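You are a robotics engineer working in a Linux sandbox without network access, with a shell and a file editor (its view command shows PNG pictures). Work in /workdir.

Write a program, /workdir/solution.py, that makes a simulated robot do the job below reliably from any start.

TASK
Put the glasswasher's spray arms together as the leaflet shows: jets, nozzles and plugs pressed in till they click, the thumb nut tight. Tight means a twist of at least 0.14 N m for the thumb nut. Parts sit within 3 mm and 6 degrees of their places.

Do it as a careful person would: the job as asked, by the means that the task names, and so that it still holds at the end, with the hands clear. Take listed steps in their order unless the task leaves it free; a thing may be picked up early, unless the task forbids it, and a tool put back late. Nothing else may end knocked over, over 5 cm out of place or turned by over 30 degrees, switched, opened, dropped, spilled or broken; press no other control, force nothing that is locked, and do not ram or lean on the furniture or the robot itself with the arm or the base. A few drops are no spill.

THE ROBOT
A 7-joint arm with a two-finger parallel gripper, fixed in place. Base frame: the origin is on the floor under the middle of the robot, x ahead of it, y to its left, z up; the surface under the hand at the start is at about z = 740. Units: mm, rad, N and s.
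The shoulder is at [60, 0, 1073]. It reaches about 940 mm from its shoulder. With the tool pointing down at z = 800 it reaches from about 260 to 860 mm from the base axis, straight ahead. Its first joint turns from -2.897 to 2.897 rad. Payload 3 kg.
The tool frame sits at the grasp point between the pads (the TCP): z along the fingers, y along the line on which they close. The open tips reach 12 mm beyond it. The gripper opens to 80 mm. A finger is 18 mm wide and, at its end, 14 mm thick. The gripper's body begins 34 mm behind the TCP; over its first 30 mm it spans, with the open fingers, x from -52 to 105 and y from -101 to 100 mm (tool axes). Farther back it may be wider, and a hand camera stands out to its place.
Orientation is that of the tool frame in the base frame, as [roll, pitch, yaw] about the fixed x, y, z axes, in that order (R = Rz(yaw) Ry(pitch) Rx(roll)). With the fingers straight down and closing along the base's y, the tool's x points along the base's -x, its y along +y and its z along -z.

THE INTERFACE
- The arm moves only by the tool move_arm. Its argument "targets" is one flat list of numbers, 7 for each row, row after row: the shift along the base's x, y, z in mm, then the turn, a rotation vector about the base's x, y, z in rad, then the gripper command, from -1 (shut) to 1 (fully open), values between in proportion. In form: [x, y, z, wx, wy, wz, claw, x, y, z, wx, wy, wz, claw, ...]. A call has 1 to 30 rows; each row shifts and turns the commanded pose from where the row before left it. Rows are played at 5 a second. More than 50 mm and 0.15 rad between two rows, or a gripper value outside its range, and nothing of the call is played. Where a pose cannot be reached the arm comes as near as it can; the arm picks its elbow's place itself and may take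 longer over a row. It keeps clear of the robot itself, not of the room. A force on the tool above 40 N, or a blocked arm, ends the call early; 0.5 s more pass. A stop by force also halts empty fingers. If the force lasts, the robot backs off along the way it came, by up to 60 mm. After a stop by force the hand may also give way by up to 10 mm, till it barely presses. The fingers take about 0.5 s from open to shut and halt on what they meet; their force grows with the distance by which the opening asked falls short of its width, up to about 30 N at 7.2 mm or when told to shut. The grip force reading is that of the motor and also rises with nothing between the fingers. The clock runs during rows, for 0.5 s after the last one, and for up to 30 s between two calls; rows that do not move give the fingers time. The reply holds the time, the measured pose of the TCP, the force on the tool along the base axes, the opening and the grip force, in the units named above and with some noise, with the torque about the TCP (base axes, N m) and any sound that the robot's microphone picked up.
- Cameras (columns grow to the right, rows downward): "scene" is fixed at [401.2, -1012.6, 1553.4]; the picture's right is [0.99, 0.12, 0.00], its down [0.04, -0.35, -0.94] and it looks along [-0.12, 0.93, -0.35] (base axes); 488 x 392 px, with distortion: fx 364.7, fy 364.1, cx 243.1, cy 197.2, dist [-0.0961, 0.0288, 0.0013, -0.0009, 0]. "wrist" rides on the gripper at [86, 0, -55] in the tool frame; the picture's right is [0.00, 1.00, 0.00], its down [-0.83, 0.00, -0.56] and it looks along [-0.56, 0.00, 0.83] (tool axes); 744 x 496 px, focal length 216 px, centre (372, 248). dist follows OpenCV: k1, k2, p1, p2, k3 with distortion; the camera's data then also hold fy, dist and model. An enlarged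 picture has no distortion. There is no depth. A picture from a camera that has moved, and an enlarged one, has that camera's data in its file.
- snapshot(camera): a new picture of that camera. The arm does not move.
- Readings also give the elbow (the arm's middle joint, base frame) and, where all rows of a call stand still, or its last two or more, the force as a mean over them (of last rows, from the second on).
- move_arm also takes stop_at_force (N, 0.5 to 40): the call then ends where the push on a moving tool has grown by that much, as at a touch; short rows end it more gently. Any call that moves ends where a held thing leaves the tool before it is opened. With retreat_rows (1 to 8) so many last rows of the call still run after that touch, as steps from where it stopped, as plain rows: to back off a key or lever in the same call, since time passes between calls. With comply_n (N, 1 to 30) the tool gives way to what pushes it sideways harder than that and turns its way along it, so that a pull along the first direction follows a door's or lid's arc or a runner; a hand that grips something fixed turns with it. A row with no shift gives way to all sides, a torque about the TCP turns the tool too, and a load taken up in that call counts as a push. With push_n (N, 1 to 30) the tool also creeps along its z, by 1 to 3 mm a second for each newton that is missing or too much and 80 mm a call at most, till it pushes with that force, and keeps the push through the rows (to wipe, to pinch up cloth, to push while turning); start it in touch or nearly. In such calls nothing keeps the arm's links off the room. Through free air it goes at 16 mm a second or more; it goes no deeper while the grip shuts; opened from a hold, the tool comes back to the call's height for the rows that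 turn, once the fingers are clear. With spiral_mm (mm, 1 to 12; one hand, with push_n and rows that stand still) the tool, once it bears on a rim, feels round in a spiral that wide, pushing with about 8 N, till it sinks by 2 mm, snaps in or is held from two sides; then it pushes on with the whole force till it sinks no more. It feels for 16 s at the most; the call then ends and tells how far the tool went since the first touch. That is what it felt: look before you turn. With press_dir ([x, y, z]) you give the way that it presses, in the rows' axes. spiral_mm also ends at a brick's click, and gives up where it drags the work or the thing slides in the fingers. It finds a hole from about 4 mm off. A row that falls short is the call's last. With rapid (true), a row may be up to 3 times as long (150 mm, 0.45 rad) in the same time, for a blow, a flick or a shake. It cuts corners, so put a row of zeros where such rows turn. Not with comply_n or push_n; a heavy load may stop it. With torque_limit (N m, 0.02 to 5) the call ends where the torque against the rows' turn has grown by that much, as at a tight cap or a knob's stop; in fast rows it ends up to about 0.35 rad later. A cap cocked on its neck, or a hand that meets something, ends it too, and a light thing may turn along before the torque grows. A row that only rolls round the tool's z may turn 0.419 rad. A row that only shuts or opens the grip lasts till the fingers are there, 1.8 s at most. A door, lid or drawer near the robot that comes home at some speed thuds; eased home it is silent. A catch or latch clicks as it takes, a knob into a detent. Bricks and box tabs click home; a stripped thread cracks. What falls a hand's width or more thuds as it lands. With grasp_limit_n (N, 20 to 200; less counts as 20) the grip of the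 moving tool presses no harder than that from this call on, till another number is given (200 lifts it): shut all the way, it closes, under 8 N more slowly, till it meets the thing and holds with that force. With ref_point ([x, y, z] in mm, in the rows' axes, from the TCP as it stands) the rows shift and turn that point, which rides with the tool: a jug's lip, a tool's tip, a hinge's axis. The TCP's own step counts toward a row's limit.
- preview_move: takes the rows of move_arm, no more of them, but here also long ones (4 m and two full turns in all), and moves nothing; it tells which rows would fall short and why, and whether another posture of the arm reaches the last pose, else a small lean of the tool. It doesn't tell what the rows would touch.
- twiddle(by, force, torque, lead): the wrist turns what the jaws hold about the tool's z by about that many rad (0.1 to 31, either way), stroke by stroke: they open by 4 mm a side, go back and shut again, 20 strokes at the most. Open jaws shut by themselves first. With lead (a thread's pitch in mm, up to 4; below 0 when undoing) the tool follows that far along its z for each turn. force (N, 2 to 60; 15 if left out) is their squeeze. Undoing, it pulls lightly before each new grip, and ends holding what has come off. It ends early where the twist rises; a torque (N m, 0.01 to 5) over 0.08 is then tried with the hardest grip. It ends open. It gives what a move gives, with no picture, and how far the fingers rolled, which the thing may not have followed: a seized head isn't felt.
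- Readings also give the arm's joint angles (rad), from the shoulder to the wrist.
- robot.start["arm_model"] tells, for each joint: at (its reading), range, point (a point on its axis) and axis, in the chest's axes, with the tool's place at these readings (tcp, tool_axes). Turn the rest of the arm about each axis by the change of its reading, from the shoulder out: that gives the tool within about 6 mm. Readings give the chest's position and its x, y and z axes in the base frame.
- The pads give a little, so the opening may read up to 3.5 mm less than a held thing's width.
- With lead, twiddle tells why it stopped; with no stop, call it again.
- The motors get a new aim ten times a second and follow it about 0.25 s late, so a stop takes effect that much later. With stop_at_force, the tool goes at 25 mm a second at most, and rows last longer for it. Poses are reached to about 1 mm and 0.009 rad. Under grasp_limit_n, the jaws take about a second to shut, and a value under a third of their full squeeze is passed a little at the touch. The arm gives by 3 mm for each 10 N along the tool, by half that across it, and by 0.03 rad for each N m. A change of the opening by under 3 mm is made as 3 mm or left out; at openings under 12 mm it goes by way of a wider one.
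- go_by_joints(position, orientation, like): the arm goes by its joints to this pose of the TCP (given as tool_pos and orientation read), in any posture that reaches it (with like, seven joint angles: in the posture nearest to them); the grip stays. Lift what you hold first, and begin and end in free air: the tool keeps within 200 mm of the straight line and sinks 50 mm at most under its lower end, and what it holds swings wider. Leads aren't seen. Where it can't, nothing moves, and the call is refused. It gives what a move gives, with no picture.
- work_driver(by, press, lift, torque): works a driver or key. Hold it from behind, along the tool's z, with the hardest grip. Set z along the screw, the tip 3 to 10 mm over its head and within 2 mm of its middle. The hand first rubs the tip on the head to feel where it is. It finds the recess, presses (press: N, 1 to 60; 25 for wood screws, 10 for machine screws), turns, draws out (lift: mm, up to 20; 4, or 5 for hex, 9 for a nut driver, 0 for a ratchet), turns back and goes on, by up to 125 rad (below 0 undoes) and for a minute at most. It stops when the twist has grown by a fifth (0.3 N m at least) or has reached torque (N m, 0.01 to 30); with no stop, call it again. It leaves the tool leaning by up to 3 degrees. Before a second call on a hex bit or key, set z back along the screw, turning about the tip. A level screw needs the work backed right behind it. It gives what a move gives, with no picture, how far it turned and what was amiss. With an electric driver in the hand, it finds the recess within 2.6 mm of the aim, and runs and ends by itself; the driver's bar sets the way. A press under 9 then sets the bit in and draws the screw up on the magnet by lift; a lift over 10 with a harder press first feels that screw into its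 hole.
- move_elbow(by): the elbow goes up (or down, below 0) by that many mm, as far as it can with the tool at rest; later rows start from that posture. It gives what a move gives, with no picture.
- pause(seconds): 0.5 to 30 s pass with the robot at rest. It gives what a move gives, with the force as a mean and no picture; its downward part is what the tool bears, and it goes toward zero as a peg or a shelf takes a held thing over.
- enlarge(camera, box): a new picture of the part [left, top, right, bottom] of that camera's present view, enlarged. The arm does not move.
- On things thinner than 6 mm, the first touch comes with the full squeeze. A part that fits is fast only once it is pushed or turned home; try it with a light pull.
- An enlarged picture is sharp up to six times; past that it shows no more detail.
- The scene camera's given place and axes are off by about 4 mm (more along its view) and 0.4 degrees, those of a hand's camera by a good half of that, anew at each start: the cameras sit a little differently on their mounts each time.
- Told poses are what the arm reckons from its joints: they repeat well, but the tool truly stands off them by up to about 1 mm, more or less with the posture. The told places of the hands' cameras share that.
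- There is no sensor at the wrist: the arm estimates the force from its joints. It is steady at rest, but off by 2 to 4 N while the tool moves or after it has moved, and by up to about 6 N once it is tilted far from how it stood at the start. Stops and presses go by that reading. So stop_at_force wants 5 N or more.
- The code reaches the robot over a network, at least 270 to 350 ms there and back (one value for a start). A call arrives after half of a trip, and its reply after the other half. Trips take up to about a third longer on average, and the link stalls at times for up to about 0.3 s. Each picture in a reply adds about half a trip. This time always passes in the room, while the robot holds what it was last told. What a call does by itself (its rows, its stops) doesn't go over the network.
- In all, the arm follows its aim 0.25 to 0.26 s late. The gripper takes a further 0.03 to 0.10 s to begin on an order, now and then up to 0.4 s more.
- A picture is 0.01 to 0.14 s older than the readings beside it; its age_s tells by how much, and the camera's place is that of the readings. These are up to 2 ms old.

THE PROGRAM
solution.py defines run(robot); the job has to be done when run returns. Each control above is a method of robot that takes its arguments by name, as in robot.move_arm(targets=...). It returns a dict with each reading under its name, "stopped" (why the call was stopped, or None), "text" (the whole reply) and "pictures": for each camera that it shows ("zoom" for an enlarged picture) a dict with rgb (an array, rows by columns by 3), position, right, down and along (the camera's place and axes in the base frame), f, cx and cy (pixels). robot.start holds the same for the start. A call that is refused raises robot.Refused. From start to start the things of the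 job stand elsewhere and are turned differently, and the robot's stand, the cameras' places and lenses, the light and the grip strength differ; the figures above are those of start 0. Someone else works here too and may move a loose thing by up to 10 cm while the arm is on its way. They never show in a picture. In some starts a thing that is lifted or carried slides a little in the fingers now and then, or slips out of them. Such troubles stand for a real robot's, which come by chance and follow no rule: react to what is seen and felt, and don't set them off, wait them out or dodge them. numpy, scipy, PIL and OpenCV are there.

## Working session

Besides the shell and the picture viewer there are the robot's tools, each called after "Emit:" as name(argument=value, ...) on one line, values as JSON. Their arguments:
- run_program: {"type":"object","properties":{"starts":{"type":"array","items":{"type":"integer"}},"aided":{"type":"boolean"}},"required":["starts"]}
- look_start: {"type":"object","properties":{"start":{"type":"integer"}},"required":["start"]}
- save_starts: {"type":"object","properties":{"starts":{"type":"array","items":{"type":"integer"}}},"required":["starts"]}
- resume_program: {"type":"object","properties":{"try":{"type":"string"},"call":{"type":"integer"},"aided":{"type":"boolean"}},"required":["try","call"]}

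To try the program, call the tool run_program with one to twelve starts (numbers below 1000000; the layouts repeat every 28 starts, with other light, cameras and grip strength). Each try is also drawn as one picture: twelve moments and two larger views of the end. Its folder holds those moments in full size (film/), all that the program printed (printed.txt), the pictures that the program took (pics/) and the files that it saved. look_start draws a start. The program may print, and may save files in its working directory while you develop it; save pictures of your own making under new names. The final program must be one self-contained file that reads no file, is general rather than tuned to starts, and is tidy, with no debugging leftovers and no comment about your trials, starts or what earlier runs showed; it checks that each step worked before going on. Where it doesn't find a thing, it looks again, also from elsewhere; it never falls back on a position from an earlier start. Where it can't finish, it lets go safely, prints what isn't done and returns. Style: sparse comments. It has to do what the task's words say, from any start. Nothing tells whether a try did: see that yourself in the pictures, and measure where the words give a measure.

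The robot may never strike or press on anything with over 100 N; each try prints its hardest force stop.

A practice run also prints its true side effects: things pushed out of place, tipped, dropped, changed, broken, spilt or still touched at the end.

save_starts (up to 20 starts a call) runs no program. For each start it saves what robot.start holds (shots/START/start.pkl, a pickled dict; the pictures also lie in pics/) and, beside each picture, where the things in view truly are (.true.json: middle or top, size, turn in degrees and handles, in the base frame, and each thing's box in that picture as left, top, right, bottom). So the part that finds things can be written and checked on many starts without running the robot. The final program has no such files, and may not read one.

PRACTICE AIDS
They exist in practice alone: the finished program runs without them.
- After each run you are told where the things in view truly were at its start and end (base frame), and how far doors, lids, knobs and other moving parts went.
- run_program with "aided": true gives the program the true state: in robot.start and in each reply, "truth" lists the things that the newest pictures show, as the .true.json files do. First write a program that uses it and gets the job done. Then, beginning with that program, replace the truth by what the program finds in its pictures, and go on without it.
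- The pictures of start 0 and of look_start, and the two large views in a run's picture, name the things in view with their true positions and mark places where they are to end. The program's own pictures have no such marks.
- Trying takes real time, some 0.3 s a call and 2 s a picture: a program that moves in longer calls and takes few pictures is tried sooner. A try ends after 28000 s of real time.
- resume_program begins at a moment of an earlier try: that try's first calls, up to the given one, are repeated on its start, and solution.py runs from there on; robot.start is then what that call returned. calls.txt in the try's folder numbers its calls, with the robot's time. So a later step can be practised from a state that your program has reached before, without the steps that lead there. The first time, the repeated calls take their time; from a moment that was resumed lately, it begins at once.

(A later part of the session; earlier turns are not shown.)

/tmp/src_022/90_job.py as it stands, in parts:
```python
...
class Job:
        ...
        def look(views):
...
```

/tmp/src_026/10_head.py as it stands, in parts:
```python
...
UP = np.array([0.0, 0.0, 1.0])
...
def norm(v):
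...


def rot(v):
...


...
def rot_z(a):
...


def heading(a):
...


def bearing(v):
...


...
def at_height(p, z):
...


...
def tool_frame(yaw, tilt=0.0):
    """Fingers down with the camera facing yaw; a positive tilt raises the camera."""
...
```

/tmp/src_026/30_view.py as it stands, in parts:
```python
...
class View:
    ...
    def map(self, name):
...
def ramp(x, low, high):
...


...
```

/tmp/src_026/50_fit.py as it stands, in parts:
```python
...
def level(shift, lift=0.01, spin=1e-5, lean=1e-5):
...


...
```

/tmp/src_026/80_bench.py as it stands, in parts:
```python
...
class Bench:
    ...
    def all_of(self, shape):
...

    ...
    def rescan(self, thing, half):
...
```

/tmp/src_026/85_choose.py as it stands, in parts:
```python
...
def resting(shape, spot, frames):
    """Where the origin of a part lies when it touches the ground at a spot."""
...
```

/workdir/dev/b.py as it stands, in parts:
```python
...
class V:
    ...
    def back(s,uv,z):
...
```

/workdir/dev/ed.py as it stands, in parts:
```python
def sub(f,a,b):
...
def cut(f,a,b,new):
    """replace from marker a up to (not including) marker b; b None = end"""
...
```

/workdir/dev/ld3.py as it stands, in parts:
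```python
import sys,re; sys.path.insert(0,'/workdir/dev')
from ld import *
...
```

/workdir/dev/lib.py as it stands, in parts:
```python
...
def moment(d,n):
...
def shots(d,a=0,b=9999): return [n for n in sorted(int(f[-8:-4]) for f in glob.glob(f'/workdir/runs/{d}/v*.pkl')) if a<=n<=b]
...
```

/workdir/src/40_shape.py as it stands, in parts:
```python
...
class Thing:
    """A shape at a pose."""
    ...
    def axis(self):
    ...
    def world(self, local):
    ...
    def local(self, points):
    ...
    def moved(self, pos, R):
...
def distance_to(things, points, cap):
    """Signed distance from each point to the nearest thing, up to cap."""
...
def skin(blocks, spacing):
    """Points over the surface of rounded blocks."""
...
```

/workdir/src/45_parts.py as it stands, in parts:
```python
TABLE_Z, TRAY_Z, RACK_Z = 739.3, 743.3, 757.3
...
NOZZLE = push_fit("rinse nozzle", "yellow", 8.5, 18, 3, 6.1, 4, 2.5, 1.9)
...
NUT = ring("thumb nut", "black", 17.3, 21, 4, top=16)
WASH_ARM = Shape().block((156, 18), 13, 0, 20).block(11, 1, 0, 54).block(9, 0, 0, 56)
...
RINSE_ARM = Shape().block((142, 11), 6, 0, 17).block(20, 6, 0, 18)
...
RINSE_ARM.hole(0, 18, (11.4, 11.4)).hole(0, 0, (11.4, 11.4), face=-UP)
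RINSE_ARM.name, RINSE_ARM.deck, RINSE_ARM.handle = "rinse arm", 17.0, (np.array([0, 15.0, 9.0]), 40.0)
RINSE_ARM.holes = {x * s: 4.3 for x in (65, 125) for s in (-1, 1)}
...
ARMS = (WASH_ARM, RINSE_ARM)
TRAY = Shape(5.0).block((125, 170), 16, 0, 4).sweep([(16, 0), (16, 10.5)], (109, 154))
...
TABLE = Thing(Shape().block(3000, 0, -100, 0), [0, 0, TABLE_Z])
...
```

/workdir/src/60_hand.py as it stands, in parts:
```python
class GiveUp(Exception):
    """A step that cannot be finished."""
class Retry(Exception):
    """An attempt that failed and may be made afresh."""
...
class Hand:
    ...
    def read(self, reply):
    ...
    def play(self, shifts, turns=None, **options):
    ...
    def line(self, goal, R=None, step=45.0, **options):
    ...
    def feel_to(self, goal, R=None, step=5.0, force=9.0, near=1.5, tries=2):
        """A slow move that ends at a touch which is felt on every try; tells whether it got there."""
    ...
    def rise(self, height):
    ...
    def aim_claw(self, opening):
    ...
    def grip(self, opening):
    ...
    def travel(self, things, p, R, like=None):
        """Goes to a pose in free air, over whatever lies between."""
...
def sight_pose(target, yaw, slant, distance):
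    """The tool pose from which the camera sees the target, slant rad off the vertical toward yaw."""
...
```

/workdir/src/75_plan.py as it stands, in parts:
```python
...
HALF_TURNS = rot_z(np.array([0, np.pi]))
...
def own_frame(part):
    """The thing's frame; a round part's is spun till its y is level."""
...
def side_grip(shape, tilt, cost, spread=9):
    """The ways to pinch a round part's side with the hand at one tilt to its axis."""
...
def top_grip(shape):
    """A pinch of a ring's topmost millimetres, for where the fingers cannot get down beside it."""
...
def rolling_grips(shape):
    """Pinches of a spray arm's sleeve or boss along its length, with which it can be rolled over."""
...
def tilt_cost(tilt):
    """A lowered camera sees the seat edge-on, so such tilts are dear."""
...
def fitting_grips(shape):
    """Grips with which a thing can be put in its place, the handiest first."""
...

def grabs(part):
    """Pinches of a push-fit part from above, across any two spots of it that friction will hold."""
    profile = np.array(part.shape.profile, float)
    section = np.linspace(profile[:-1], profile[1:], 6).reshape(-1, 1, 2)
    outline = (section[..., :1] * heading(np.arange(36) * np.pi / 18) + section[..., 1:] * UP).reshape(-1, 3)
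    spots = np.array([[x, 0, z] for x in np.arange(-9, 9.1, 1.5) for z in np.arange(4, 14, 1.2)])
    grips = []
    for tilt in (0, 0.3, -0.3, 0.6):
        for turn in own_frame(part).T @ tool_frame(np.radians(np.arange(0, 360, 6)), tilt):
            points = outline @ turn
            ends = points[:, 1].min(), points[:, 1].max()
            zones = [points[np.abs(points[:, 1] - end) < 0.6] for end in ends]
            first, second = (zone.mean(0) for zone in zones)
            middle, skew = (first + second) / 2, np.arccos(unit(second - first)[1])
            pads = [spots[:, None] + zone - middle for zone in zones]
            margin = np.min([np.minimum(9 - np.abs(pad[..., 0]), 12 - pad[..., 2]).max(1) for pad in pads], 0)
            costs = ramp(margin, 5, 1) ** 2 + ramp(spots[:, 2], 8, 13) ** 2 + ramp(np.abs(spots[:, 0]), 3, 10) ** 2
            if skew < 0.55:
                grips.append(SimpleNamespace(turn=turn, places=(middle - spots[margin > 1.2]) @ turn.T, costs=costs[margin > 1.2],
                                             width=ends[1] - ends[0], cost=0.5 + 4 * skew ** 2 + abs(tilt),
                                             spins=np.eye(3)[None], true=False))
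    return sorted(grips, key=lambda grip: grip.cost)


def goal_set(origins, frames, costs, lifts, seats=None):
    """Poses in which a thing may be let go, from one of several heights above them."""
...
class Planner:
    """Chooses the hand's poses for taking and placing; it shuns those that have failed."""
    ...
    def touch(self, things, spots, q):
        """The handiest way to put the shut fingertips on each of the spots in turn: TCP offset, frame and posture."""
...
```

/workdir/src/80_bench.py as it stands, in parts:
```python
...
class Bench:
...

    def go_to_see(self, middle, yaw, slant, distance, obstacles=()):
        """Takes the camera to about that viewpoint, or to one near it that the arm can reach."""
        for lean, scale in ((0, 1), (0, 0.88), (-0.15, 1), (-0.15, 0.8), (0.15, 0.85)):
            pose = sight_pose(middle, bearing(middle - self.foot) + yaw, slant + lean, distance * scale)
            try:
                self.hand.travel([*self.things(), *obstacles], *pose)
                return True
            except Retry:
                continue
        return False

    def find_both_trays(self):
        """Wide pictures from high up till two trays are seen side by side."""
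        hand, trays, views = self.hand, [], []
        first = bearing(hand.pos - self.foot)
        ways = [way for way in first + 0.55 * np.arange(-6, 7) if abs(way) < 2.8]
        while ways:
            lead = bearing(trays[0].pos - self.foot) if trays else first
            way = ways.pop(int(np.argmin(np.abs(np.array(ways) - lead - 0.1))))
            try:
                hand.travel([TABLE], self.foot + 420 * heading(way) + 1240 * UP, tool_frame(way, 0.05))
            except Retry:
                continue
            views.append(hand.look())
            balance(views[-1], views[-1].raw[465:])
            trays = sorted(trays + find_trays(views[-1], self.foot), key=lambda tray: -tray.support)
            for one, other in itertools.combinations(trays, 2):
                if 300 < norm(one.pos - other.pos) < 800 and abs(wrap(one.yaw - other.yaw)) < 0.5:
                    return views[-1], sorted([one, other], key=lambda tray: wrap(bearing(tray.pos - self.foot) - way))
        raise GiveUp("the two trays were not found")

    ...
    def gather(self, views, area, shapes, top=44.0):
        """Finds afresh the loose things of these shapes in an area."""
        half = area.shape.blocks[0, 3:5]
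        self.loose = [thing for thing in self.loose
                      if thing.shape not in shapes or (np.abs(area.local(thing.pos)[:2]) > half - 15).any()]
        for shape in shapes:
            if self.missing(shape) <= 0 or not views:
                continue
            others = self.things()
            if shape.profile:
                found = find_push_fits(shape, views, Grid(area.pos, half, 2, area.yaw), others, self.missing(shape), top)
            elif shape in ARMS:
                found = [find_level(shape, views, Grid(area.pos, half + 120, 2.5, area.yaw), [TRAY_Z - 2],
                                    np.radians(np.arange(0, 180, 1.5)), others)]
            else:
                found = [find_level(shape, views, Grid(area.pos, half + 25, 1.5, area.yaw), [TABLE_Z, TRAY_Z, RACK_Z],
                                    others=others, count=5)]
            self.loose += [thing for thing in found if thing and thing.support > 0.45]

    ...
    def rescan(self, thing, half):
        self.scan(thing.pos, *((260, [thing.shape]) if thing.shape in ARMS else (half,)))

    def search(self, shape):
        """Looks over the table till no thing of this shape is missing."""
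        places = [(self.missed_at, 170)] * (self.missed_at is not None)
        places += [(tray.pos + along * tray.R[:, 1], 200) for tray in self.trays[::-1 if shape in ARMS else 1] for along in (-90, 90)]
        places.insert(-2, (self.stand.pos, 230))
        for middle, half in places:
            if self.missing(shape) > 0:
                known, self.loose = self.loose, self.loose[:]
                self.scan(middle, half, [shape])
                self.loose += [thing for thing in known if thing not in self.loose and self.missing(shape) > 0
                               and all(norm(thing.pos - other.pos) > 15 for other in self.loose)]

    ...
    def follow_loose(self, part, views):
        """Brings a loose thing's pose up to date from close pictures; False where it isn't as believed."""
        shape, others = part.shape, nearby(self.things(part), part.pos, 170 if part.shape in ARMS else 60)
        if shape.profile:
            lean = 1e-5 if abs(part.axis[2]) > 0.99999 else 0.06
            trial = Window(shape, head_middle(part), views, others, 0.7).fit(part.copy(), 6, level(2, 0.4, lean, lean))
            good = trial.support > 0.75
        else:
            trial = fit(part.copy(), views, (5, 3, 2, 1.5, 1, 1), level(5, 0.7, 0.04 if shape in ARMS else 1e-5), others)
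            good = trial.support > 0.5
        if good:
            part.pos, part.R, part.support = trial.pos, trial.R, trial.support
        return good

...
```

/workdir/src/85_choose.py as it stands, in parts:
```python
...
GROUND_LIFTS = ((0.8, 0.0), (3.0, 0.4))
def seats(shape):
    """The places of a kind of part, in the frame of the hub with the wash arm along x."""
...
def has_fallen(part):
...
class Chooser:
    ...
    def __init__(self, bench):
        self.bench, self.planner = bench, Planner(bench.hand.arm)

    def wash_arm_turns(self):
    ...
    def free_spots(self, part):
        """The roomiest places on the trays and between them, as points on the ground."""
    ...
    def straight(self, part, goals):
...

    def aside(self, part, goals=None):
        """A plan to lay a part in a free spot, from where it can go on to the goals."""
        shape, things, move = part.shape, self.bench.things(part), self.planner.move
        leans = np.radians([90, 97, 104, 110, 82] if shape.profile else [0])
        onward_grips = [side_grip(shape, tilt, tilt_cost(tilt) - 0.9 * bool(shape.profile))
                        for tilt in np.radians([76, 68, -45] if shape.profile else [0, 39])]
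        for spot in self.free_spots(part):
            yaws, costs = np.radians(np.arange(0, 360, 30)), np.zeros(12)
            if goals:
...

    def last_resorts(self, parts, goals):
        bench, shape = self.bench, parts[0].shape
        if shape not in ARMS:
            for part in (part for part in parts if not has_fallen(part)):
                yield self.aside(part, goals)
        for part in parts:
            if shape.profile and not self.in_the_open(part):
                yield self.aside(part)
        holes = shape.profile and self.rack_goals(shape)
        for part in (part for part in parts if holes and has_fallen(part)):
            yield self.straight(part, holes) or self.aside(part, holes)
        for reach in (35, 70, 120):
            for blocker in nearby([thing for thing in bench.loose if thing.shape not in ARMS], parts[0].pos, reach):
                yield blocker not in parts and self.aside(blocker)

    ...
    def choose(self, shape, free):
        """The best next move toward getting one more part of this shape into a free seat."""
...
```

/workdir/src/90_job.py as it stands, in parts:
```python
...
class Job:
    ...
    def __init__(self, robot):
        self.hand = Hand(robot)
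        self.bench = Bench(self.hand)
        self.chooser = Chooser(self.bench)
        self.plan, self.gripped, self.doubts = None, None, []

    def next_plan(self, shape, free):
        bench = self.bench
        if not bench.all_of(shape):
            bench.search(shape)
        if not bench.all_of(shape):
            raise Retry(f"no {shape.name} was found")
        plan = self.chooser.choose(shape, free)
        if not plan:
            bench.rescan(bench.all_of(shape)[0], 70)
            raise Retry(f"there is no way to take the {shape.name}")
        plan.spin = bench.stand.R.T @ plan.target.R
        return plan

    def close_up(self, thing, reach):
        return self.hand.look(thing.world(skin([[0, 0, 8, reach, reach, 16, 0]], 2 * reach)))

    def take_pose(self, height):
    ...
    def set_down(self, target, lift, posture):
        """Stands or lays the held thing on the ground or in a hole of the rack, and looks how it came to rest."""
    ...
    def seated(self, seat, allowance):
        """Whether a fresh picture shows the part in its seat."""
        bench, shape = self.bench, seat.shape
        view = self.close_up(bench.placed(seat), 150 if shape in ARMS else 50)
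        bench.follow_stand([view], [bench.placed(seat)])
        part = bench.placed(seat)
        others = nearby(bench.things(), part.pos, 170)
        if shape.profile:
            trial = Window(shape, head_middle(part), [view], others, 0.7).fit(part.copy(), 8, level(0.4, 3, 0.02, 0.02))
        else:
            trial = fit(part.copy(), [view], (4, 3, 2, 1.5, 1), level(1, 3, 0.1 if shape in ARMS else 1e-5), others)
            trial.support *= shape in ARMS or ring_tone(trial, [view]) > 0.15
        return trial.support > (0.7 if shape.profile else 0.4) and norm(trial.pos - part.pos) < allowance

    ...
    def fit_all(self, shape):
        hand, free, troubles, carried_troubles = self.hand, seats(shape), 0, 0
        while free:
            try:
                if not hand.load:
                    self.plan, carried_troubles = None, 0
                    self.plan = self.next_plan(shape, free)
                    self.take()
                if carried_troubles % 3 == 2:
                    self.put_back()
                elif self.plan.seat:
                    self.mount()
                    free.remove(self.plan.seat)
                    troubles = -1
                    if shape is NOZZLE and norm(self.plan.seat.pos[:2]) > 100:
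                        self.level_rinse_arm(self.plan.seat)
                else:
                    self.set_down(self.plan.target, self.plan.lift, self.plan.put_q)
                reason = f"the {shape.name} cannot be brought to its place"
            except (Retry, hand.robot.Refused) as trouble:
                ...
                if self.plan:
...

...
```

```bash
cd /workdir && cat > /tmp/e.py <<'E'
import sys; sys.path.insert(0,'/workdir/dev')
from ed import *
sub('45_parts.py','np.array([0, 15.0, 9.0])','np.array([0, 15.5, 9.0])')
sub('75_plan.py','def grabs(part):','def grabs(part, yaw):')
sub('75_plan.py','for x in np.arange(-9, 9.1, 1.5) for z in np.arange(4, 14, 1.2)])','for x in np.arange(-9, 9.1, 1.0) for z in np.arange(4, 14, 1.2)])')
sub('75_plan.py','tool_frame(np.radians(np.arange(0, 360, 6)), tilt):','tool_frame(yaw + np.radians(np.arange(0, 360, 6)), tilt):')
sub('75_plan.py','for tilt in (0, 0.3, -0.3, 0.6):','for tilt in (0, 0.3, -0.3, 0.6, 0.8):')

sub('80_bench.py','''            try:
                hand.travel([TABLE], self.foot + 420 * heading(way) + 1240 * UP, tool_frame(way, 0.05))
            except Retry:
                continue
''','''            if not self.go_to_any([(self.foot + radius * heading(way - lag) + height * UP, tool_frame(way, 0.05))
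                                   for radius, height, lag in ((420, 1240, 0), (480, 1210, 0.15), (500, 1200, 0.45))]):
                continue
''')
cut('80_bench.py','    def go_to_see(','    def find_both_trays','''    def go_to_any(self, poses, obstacles=()):
        for pose in poses:
            try:
                self.hand.travel([*self.things(), *obstacles], *pose)
                return True
            except Retry:
                continue
        return False

    def go_to_see(self, middle, yaw, slant, distance, obstacles=()):
        """Takes the camera to about that viewpoint, or to one near it that the arm can reach."""
        return self.go_to_any([sight_pose(middle, bearing(middle - self.foot) + yaw, slant + lean, distance * scale)
                               for lean, scale in ((0, 1), (0, 0.88), (-0.15, 1), (-0.15, 0.8), (0.15, 0.85))], obstacles)

''')
sub('80_bench.py','if thing and thing.support > 0.45]','if thing and thing.support > (0.5 if shape in ARMS else 0.55)]')
sub('80_bench.py','*((260, [thing.shape]) if','*((180, [thing.shape]) if')
sub('80_bench.py','''        places.insert(-2, (self.stand.pos, 230))
''','''        places.insert(-2, (self.stand.pos, 230))
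        around = places[0][0] + 270 * heading(np.arange(6) * np.pi / 3)
        places += [(middle, 190) for middle in around if 300 < norm((middle - self.foot)[:2]) < 950]
''')
sub('80_bench.py','''        if shape.profile:
            lean = 1e-5 if abs(part.axis[2]) > 0.99999 else 0.06
            trial''','''        lean = 1e-5 if abs(part.axis[2]) > 0.99999 else 0.06
        if shape.profile:
            trial''')
sub('80_bench.py','level(5, 0.7, 0.04 if shape in ARMS else 1e-5), others)','level(5, 0.7, 0.04 if shape in ARMS else lean, lean), others)')

sub('85_choose.py','''        self.bench, self.planner = bench, Planner(bench.hand.arm)
''','''        self.bench, self.planner, self.laid_at = bench, Planner(bench.hand.arm), []
''')
cut('85_choose.py','    def aside(self','    def last_resorts','''    def arm_aside(self, part):
        """A plan to lay a spray arm upright in the open, by way of its side if it lies on its back."""
        bench, shape, things = self.bench, part.shape, self.bench.things(part)
        rolls, tray = (0,) if part.axis[2] > -0.7 else (np.pi / 2, -np.pi / 2), bench.trays[1]
        frames = [rot_z(tray.yaw + k * np.pi / 6) @ rot([roll, 0, 0]) for k in range(12) for roll in rolls]
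        others, probes, laid = [thing for thing in things if thing.shape not in (TRAY, TABLE.shape)], skin(shape.blocks, 6.0), []
        for spot, frame in itertools.product([*tray.world([[-50, 0, 0], [50, 0, 0]]), *self.free_spots(part)], frames):
            for floor in (TABLE_Z, TRAY_Z, TRAY_Z + 7):
                target = Thing(shape, resting(shape, at_height(spot, floor), [frame])[0], frame)
                room = distance_to(others, target.world(probes) + 10 * UP, 60.0).min()
                if room > 10 and distance_to(bench.trays, target.world(probes) + 2 * UP, 3.0).min() > 1.5:
                    laid.append((target.pos, frame, 1.5 * (floor > TRAY_Z) + ramp(room, 60, 10)))
                    break
        grips = rolling_grips(shape) + fitting_grips(shape)
        return laid and self.planner.move(things, part, grips, goal_set(*map(np.array, zip(*laid)), (*GROUND_LIFTS, (8.0, 0.8))))

    def aside(self, part, goals=None):
        """A plan to lay a part in a free spot, from where it can go on to the goals."""
        if part.shape in ARMS:
            return self.arm_aside(part)
        shape, things, move = part.shape, self.bench.things(part), self.planner.move
        on_its_back = shape is NUT and part.axis[2] < -0.5
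        leans = np.radians([90, 97, 104, 110, 82] if shape.profile or on_its_back else [0])
        onward_grips = [side_grip(shape, tilt, tilt_cost(tilt) - 0.9 * bool(shape.profile))
                        for tilt in np.radians([76, 68, -45] if shape.profile else [0, 39])]
        best = None
        for spot in self.free_spots(part):
            yaws, costs = np.radians(np.arange(0, 360, 30)), np.zeros(12)
            if goals and not on_its_back:
                frames = rot_z(yaws if shape.profile else np.zeros(1)) @ rot([0, leans[0], 0])
                onward = [move(things, Thing(shape, origin, frame), onward_grips[:1 if shape is NUT else 3], goals)
                          for origin, frame in zip(resting(shape, spot, frames), frames)]
                costs += [0.5 * plan.cost if plan else np.inf for plan in onward]
            yaws, costs = yaws[np.isfinite(costs)], costs[np.isfinite(costs)]
            if not len(yaws):
                continue
            frames = [rot_z(yaw) @ rot([0, lean, 0]) @ half for yaw in yaws for lean in leans for half in HALF_TURNS]
            laid = goal_set(resting(shape, spot, frames), frames,
                            np.add.outer(costs, 2.5 * np.abs(leans - leans[0])).repeat(2), GROUND_LIFTS)
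            turning = [side_grip(shape, tilt, 0.0) for tilt in np.radians(np.arange(-180, 180, 7.5))]
            best = move(things, part, turning, laid, best.cost if best else np.inf) or best
            if shape.profile and (not goals or abs(part.axis[2]) < 0.7):
                frames = rot_z(yaws - bearing(part.axis)) @ own_frame(part)
                as_it_is = goal_set(resting(shape, spot, frames), frames, costs, GROUND_LIFTS)
                best = move(things, part, grabs(part, self.bench.rack.yaw), as_it_is, best.cost if best else np.inf) or best
            if not shape.profile and not best:
                # The fingertips may brush the tray's rim.
                sunk = [thing.moved(-2.5 * UP, np.eye(3)) if thing.shape is TRAY else thing for thing in things]
                best = move(sunk, part, [top_grip(shape)], laid)
            if best and costs.min() < 1.0:
                break
        return best

    def slide(self, part):
        """For a part that cannot be pinched: its top, a clear level shift toward more room, and a way to touch it."""
        bench, things = self.bench, self.bench.things(part)
        probes = part.world(skin(part.shape.blocks, 3.0))
        top = probes[probes[:, 2] > probes[:, 2].max() - 0.7].mean(0)
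        shifts = heading(bench.rack.yaw + np.arange(24) * np.pi / 12)[:, None] * np.arange(0, 46, 5.0)[:, None]
        gaps = np.minimum.accumulate(distance_to(things, probes + 2.5 * UP + shifts[..., None, :], 3.0).min(-1), 1)
        shifts = shifts[(gaps > min(gaps[0, 0], 0) - 1.0) & (norm(shifts) > 12)]
        others = [thing for thing in things if thing not in (TABLE, bench.rack, *bench.trays)]
        rims = np.min([np.abs((np.abs(tray.local(top + shifts)[:, :2]) - [125, 170])).max(1) for tray in bench.trays], 0)
        scores = sum(distance_to(others, top + shifts + rise * UP, 70.0) for rise in (0, 45)) + np.minimum(rims, 45)
        scores += 0.3 * norm(shifts) - np.maximum(norm((top + shifts - bench.foot)[:, :2]) - 780, 0)
        for shift in shifts[np.argsort(-scores)[:12]]:
            way = self.planner.touch(things, [top, top + shift / 2, top + shift], bench.hand.q)
            if way:
                return top, shift, way
        return None

    def good_moves(self, parts, goals):
        """Plans with the cost up to which each is taken at once; awkward parts go while there is room."""
        fallen = [part for part in parts if has_fallen(part)]
        for part in fallen:
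            yield self.straight(part, goals), 3.2 + 3 * any(norm(part.pos - spot) < 30 for spot in self.laid_at)
        for part in fallen:
            yield self.aside(part, goals), 4.0
        for part in parts[len(fallen):]:
            yield self.straight(part, goals), 3.5

''')
sub('85_choose.py','''        if shape not in ARMS:
            for part in (part for part in parts if not has_fallen(part)):
                yield self.aside(part, goals)
''','''        for part in (part for part in parts if not has_fallen(part)):
            yield self.aside(part, goals)
''')
sub('90_job.py','''        if not plan:
            bench.rescan(bench.all_of(shape)[0], 70)
            raise Retry(f"there is no way to take the {shape.name}")
''','''        if not plan:
            part = bench.all_of(shape)[self.dead_ends % len(bench.all_of(shape))]
            self.dead_ends += 1
            if self.dead_ends > 6:
                raise GiveUp(f"there is no way to take the {shape.name}")
            self.drag(part)
            bench.rescan(part, 90)
            raise Retry(f"the {shape.name} lies awkwardly")
''')
sub('90_job.py','''        self.plan, self.gripped, self.doubts = None, None, []
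''','''        self.plan, self.gripped, self.dead_ends, self.doubts = None, None, 0, []
''')
sub('90_job.py','''    def close_up(self, thing, reach):
        return self.hand.look(thing.world(skin([[0, 0, 8, reach, reach, 16, 0]], 2 * reach)))
''','''    def drag(self, part):
        """Slides a part along under the shut fingertips."""
        hand, slide = self.hand, self.chooser.slide(part)
        if slide:
            top, shift, (place, R, q) = slide
            hand.aim_claw(0)
            hand.travel(self.bench.things(), top + place + 35 * UP, R, q)
            hand.feel_to(top + place + 3 * UP, R)
            rest = hand.force[2]
            for _ in range(7):
                if hand.force[2] - rest < 4.5:
                    hand.play(-UP[None])
            hand.line(hand.pos + shift, step=4.0, stop_at_force=15.0)
            hand.line(hand.pos + 20 * UP, step=7.0)
            hand.rise(35)

    def close_up(self, thing, reach):
        return self.hand.look(thing.pos + 8 * thing.axis + skin([[0, 0, 0, reach, reach, 16, 0]], 2 * reach))
''')
sub('90_job.py','''                    troubles = -1
''','''                    troubles, self.dead_ends = -1, 0
''')
sub('90_job.py','''                    self.set_down(self.plan.target, self.plan.lift, self.plan.put_q)
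''','''                    self.chooser.laid_at.append(self.plan.target.pos)
                    self.set_down(self.plan.target, self.plan.lift, self.plan.put_q)
''')
E
python3 /tmp/e.py; cat > /tmp/a.py <<'E'
exec(open('/workdir/dev/lib.py').read())
def tl(R): return round(np.degrees(np.arctan2(R[2, 0], -R[2, 2])))
def show(p): return p and f'cost {p.cost:.2f} w{p.grip.width:.0f} true {p.grip.true} tilts {tl(p.part.R @ p.take_turn)}/{tl(p.target.R @ p.held.R.T)} held {p.held.pos.round(0)} lift {p.lift} seat {p.seat and p.seat.pos} at {p.target.pos.round(0)} ax {p.target.axis}'
if __name__=='__main__':
  J,v=moment('026_start63',640); B=J.bench; C=J.chooser
  for p in B.all_of(NOZZLE):
    t0=time.time(); s=C.slide(p); print(B.rack.local(p.pos),s and (B.rack.R.T@s[1],s[2][0],tl(s[2][1])),time.time()-t0)
  p=B.all_of(NOZZLE)[0]; p.pos=p.pos+C.slide(p)[1]
  for p in B.all_of(NOZZLE):
    t0=time.time(); print(show(C.aside(p)),time.time()-t0)
  J,v=moment('026_start55',370); B=J.bench; C=J.chooser
  for roll in (90,-90,180):
    T=Thing(RINSE_ARM,[0,0,0],rot_z(0.36)@rot([np.radians(roll),0,0])); T.pos=resting(RINSE_ARM,np.array([200,640,TRAY_Z+(7 if roll==180 else 0)]),[T.R])[0]
    B.loose=[t for t in B.loose if t.shape is not RINSE_ARM]+[T]
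    t0=time.time(); print(roll,show(C.choose(RINSE_ARM,seats(RINSE_ARM))),time.time()-t0)
  J,v=moment('026_start55',shots('026_start55',40,60)[0]); B=J.bench; C=J.chooser
  for roll in (90,-90):
    T=Thing(WASH_ARM,[0,0,0],B.all_of(WASH_ARM)[0].R@rot([np.radians(roll),0,0])); T.pos=resting(WASH_ARM,at_height(B.all_of(WASH_ARM)[0].pos,TRAY_Z),[T.R])[0]
    keep=B.loose; B.loose=[t for t in B.loose if t.shape is not WASH_ARM]+[T]
    t0=time.time(); print(roll,show(C.choose(WASH_ARM,seats(WASH_ARM))),time.time()-t0); B.loose=keep
E
cp /tmp/a.py dev/show.py; python3 /tmp/a.py
```

```text
[ 48.75 -73.15  -5.14] (array([40.  , -0.  ,  0.01]), array([ 0.,  0., 12.]), 0) 0.9744281768798828
[  7.84 -72.11  -5.19] (array([-45.  ,   0.  ,  -0.02]), array([ 0.,  0., 12.]), 0) 0.9188778400421143
cost 1.89 w27 true False tilts 0/0 held [-4.  5. 12.] lift 0.8 seat None at [-128.  525.  752.] ax [ 0.87  0.5  -0.  ] 2.5734777450561523
cost 1.29 w28 true False tilts 0/0 held [-3.  5.  7.] lift 0.8 seat None at [-128.  525.  752.] ax [ 1.   -0.   -0.02] 0.8151035308837891
90 cost 2.41 w40 true True tilts -45/45 held [12. -0. 26.] lift 0.8 seat None at [ 86. 556. 750.] ax [0. 0. 1.] 1.54811692237854
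-90 None 1.2266364097595215
180 cost 0.86 w40 true True tilts -30/60 held [-25.  -0.   8.] lift 0.8 seat None at [ 86. 556. 763.] ax [ 0.13 -0.99  0.  ] 1.4234511852264404
90 cost 1.89 w22 true True tilts -15/75 held [-45.   0.  15.] lift 0.8 seat None at [167. 436. 750.] ax [0. 0. 1.] 2.023890495300293
-90 cost 2.48 w22 true True tilts 45/-45 held [26.  0. 43.] lift 0.8 seat None at [160. 614. 743.] ax [0. 0. 1.] 1.8311755657196045
```

```bash
cd /workdir; ls; wc -l src/*; ls runs | tail -20; cat dev/build.sh; cat dev/trace.py
```

```text
dev
g.py
mont.py
pics
runs
shots
solution.py
src
st.py
start0
tl.py
    73 src/10_head.py
    79 src/20_kin.py
   104 src/30_view.py
   151 src/40_shape.py
    96 src/45_parts.py
    96 src/50_fit.py
   108 src/55_shade.py
   162 src/60_hand.py
   264 src/70_find.py
   187 src/75_plan.py
   211 src/80_bench.py
   192 src/85_choose.py
   372 src/90_job.py
  2095 total
024_start48
024_start49
024_start50
024_start51
025_start40
025_start42
025_start52
025_start53
026_start54
026_start55
026_start56
026_start57
026_start58
026_start59
026_start60
026_start61
026_start62
026_start63
026_start64
026_start65
#!/bin/bash
cd /workdir; cat src/*.py dev/trace.py "$@" > solution.py; python3 -c "import ast;ast.parse(open('solution.py').read())"


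# ---- development tracing
import pickle, time, traceback, functools
np.set_printoptions(precision=2, suppress=True, linewidth=220)
_L = []
def log(*a):
    if not _L: _L.append(open('log.txt', 'w'))
    print(*a, file=_L[0], flush=True)
def _nm(t): return getattr(t.shape, 'name', 'x')
def _ds(t): return f"{_nm(t)} {t.pos.round(1)} t{np.degrees(np.arccos(np.clip(t.axis[2], -1, 1))):.0f} s{t.support:.2f}"
_S = SimpleNamespace(n=0, clock=0, calls=0, job=None, pics=0)
def _wrap(cls, name, after=None, before=None):
    f = getattr(cls, name)
    @functools.wraps(f)
    def g(self, *a, **k):
        b = before(self, *a, **k) if before else None; t = time.process_time()
        try: r = f(self, *a, **k)
        except Retry as e:
            if not getattr(e, 'told', 0): log(f'[{_S.calls}] RETRY in {name}: {e} | {_S.job.hand.pos} w{_S.job.hand.width} {_S.job.hand.stopped}'); e.told = 1
            raise
        if after:
            m = after(self, r, b, *a, **k)
            if m: log(f'[{_S.calls}] {name}:', m, f'({time.process_time() - t:.0f}s)' if time.process_time() - t > 3 else '')
        return r
    setattr(cls, name, g)
def _read(self, r, b, reply):
    _S.calls += 1; _S.clock = reply.get('clock', 0)
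    if len(_L) < 2: log('start'); _L.append(open('full.txt', 'w'))
    print(f'[{_S.calls}] {_S.clock} {self.pos} F{self.force} M{np.array(reply.get("moment", 0))} w{self.width} {(self.stopped or "")[:40]}', file=_L[1], flush=True)
    h = [l for l in reply.get('text', '').split('\n') if 'heard' in l]
    if self.stopped or h or 'rolled' in self.text: return f'{self.pos} F{self.force} w{self.width} {(self.stopped or "")[:70]} {h or ""}'
_wrap(Hand, 'read', _read)
def _look(self, v, b, *a, **k):
    _S.calls += 1; v.n = _S.calls
    pickle.dump((self.pos, self.R, self.width, v.told, v.f, v.centre, self.lens.error, self.lens.gain, cv2.imencode('.jpg', v.raw[..., ::-1], [1, 97])[1], _world()), open(f'v{v.n:04d}.pkl', 'wb'))
_SH = {**{s: s.name for s in (*KIT, HUB)}, TRAY: 'tray', RACK: 'rack', LEAFLET: 'leaflet', TABLE.shape: 'table'}
def _pk(t): return t and (_SH.get(t.shape, t.shape.blocks), t.pos, t.R)
def _world():
    B = _S.job.bench
    return dict(fixtures=[_pk(t) for t in B.fixtures], loose=[_pk(t) for t in B.loose], mounted=[_pk(t) for t in B.mounted], stand=_pk(B.stand), load=_pk(B.hand.load), wanted={s.name: n for s, n in B.wanted.items()}, q=B.hand.q, err=B.hand.lens.error, gain=B.hand.lens.gain)
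_wrap(Hand, 'look', _look)
def _survey(self, r, b):
    pickle.dump(_world(), open('world.pkl', 'wb'))
    return f'clock {_S.clock} cal {self.hand.lens.error} rack s{self.rack.support:.2f} hub {self.stand.pos} s{self.stand.support:.2f} fixtures {len(self.fixtures)} missing {[s.name for s in KIT if self.missing(s)]}\n  ' + '\n  '.join(_ds(t) for t in self.loose)
_wrap(Bench, 'survey', _survey)
_wrap(Bench, 'scan', lambda s, r, b, m, h, *a: f'{m} {h} new: {[_ds(t) for t in s.loose if t not in b]} gone: {[_ds(t) for t in b if t not in s.loose]}', lambda s, *a: s.loose[:])
_wrap(Bench, 'follow_loose', lambda s, r, b, p, v: f'{r} d{p.pos - b.pos} a{np.degrees(norm(rotvec(p.R @ b.R.T))):.1f} s{p.support:.2f}', lambda s, p, v: p.copy())
_wrap(Bench, 'follow_stand', lambda s, r, b, *a: f'{r} d{s.stand.pos - b.pos} r{np.degrees(rotvec(s.stand.R @ b.R.T))} s{s.stand.support:.2f}', lambda s, *a: s.stand.copy())
_wrap(Bench, 'find_stand', lambda s, r, b: _ds(s.stand))
def _tl(R): return round(np.degrees(np.arctan2(R[2, 0], -R[2, 2])))
_wrap(Job, 'next_plan', lambda s, p, b, *a: f'===== clock {_S.clock} {_ds(p.part)} cost {p.cost:.2f} w{p.grip.width:.0f} tilts {_tl(p.part.R @ p.take_turn)}/{_tl(p.target.R @ p.held.R.T)} held {p.held.pos.round(0)} lift {p.lift} seat {p.seat.pos[:2].round(0) if p.seat else None} at {p.target.pos.round(0)}')
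_wrap(Job, 'take', lambda s, r, b: f'w{s.hand.width}')
_wrap(Job, 'look_past_load', lambda s, r, b, v: f'd{s.hand.load.pos - s.gripped.pos} r{np.degrees(rotvec(s.hand.load.R @ s.gripped.R.T))[1]:.1f} s{s.hand.load.support:.2f}')
_wrap(Job, 'lower_in', lambda s, r, b, e, n: f'{r} {n} height {s.height_over(s.plan.seat):.1f} F{s.hand.force}')
_wrap(Job, 'press_home', lambda s, r, b, seat: f'{s.hand.clicks > b} {_nm(seat)} {seat.pos[:2].round(0)}', lambda s, seat: s.hand.clicks)
_wrap(Job, 'bring')
_wrap(Job, 'seated', lambda s, r, b, *a: f'{r} {_ds(_S.fit)} d{_S.fit.pos - s.bench.placed(a[0]).pos}')
_wrap(Job, 'screw_down', lambda s, r, b: s.hand.text.replace('\n', ' | ')[:500])
_wrap(Hand, 'trace', lambda s, r, b, q: 'REFUSED go_by_joints')
_wrap(Window, 'fit', lambda s, r, b, *a, **k: setattr(_S, 'fit', r))
_fit = fit
def fit(*a, **k): _S.fit = _fit(*a, **k); return _S.fit
for _n in ('set_down', 'mount', 'put_back'): _wrap(Job, _n)
_init = Job.__init__
def _new(self, robot): _S.job = self; _S.calls = -1; _init(self, robot)
Job.__init__ = _new
_run = run
def run(robot):
    try: _run(robot)
    except Exception: log(traceback.format_exc()); print('EXCEPTION')
    log('END clock', _S.clock, 'cpu', round(time.process_time()))
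```

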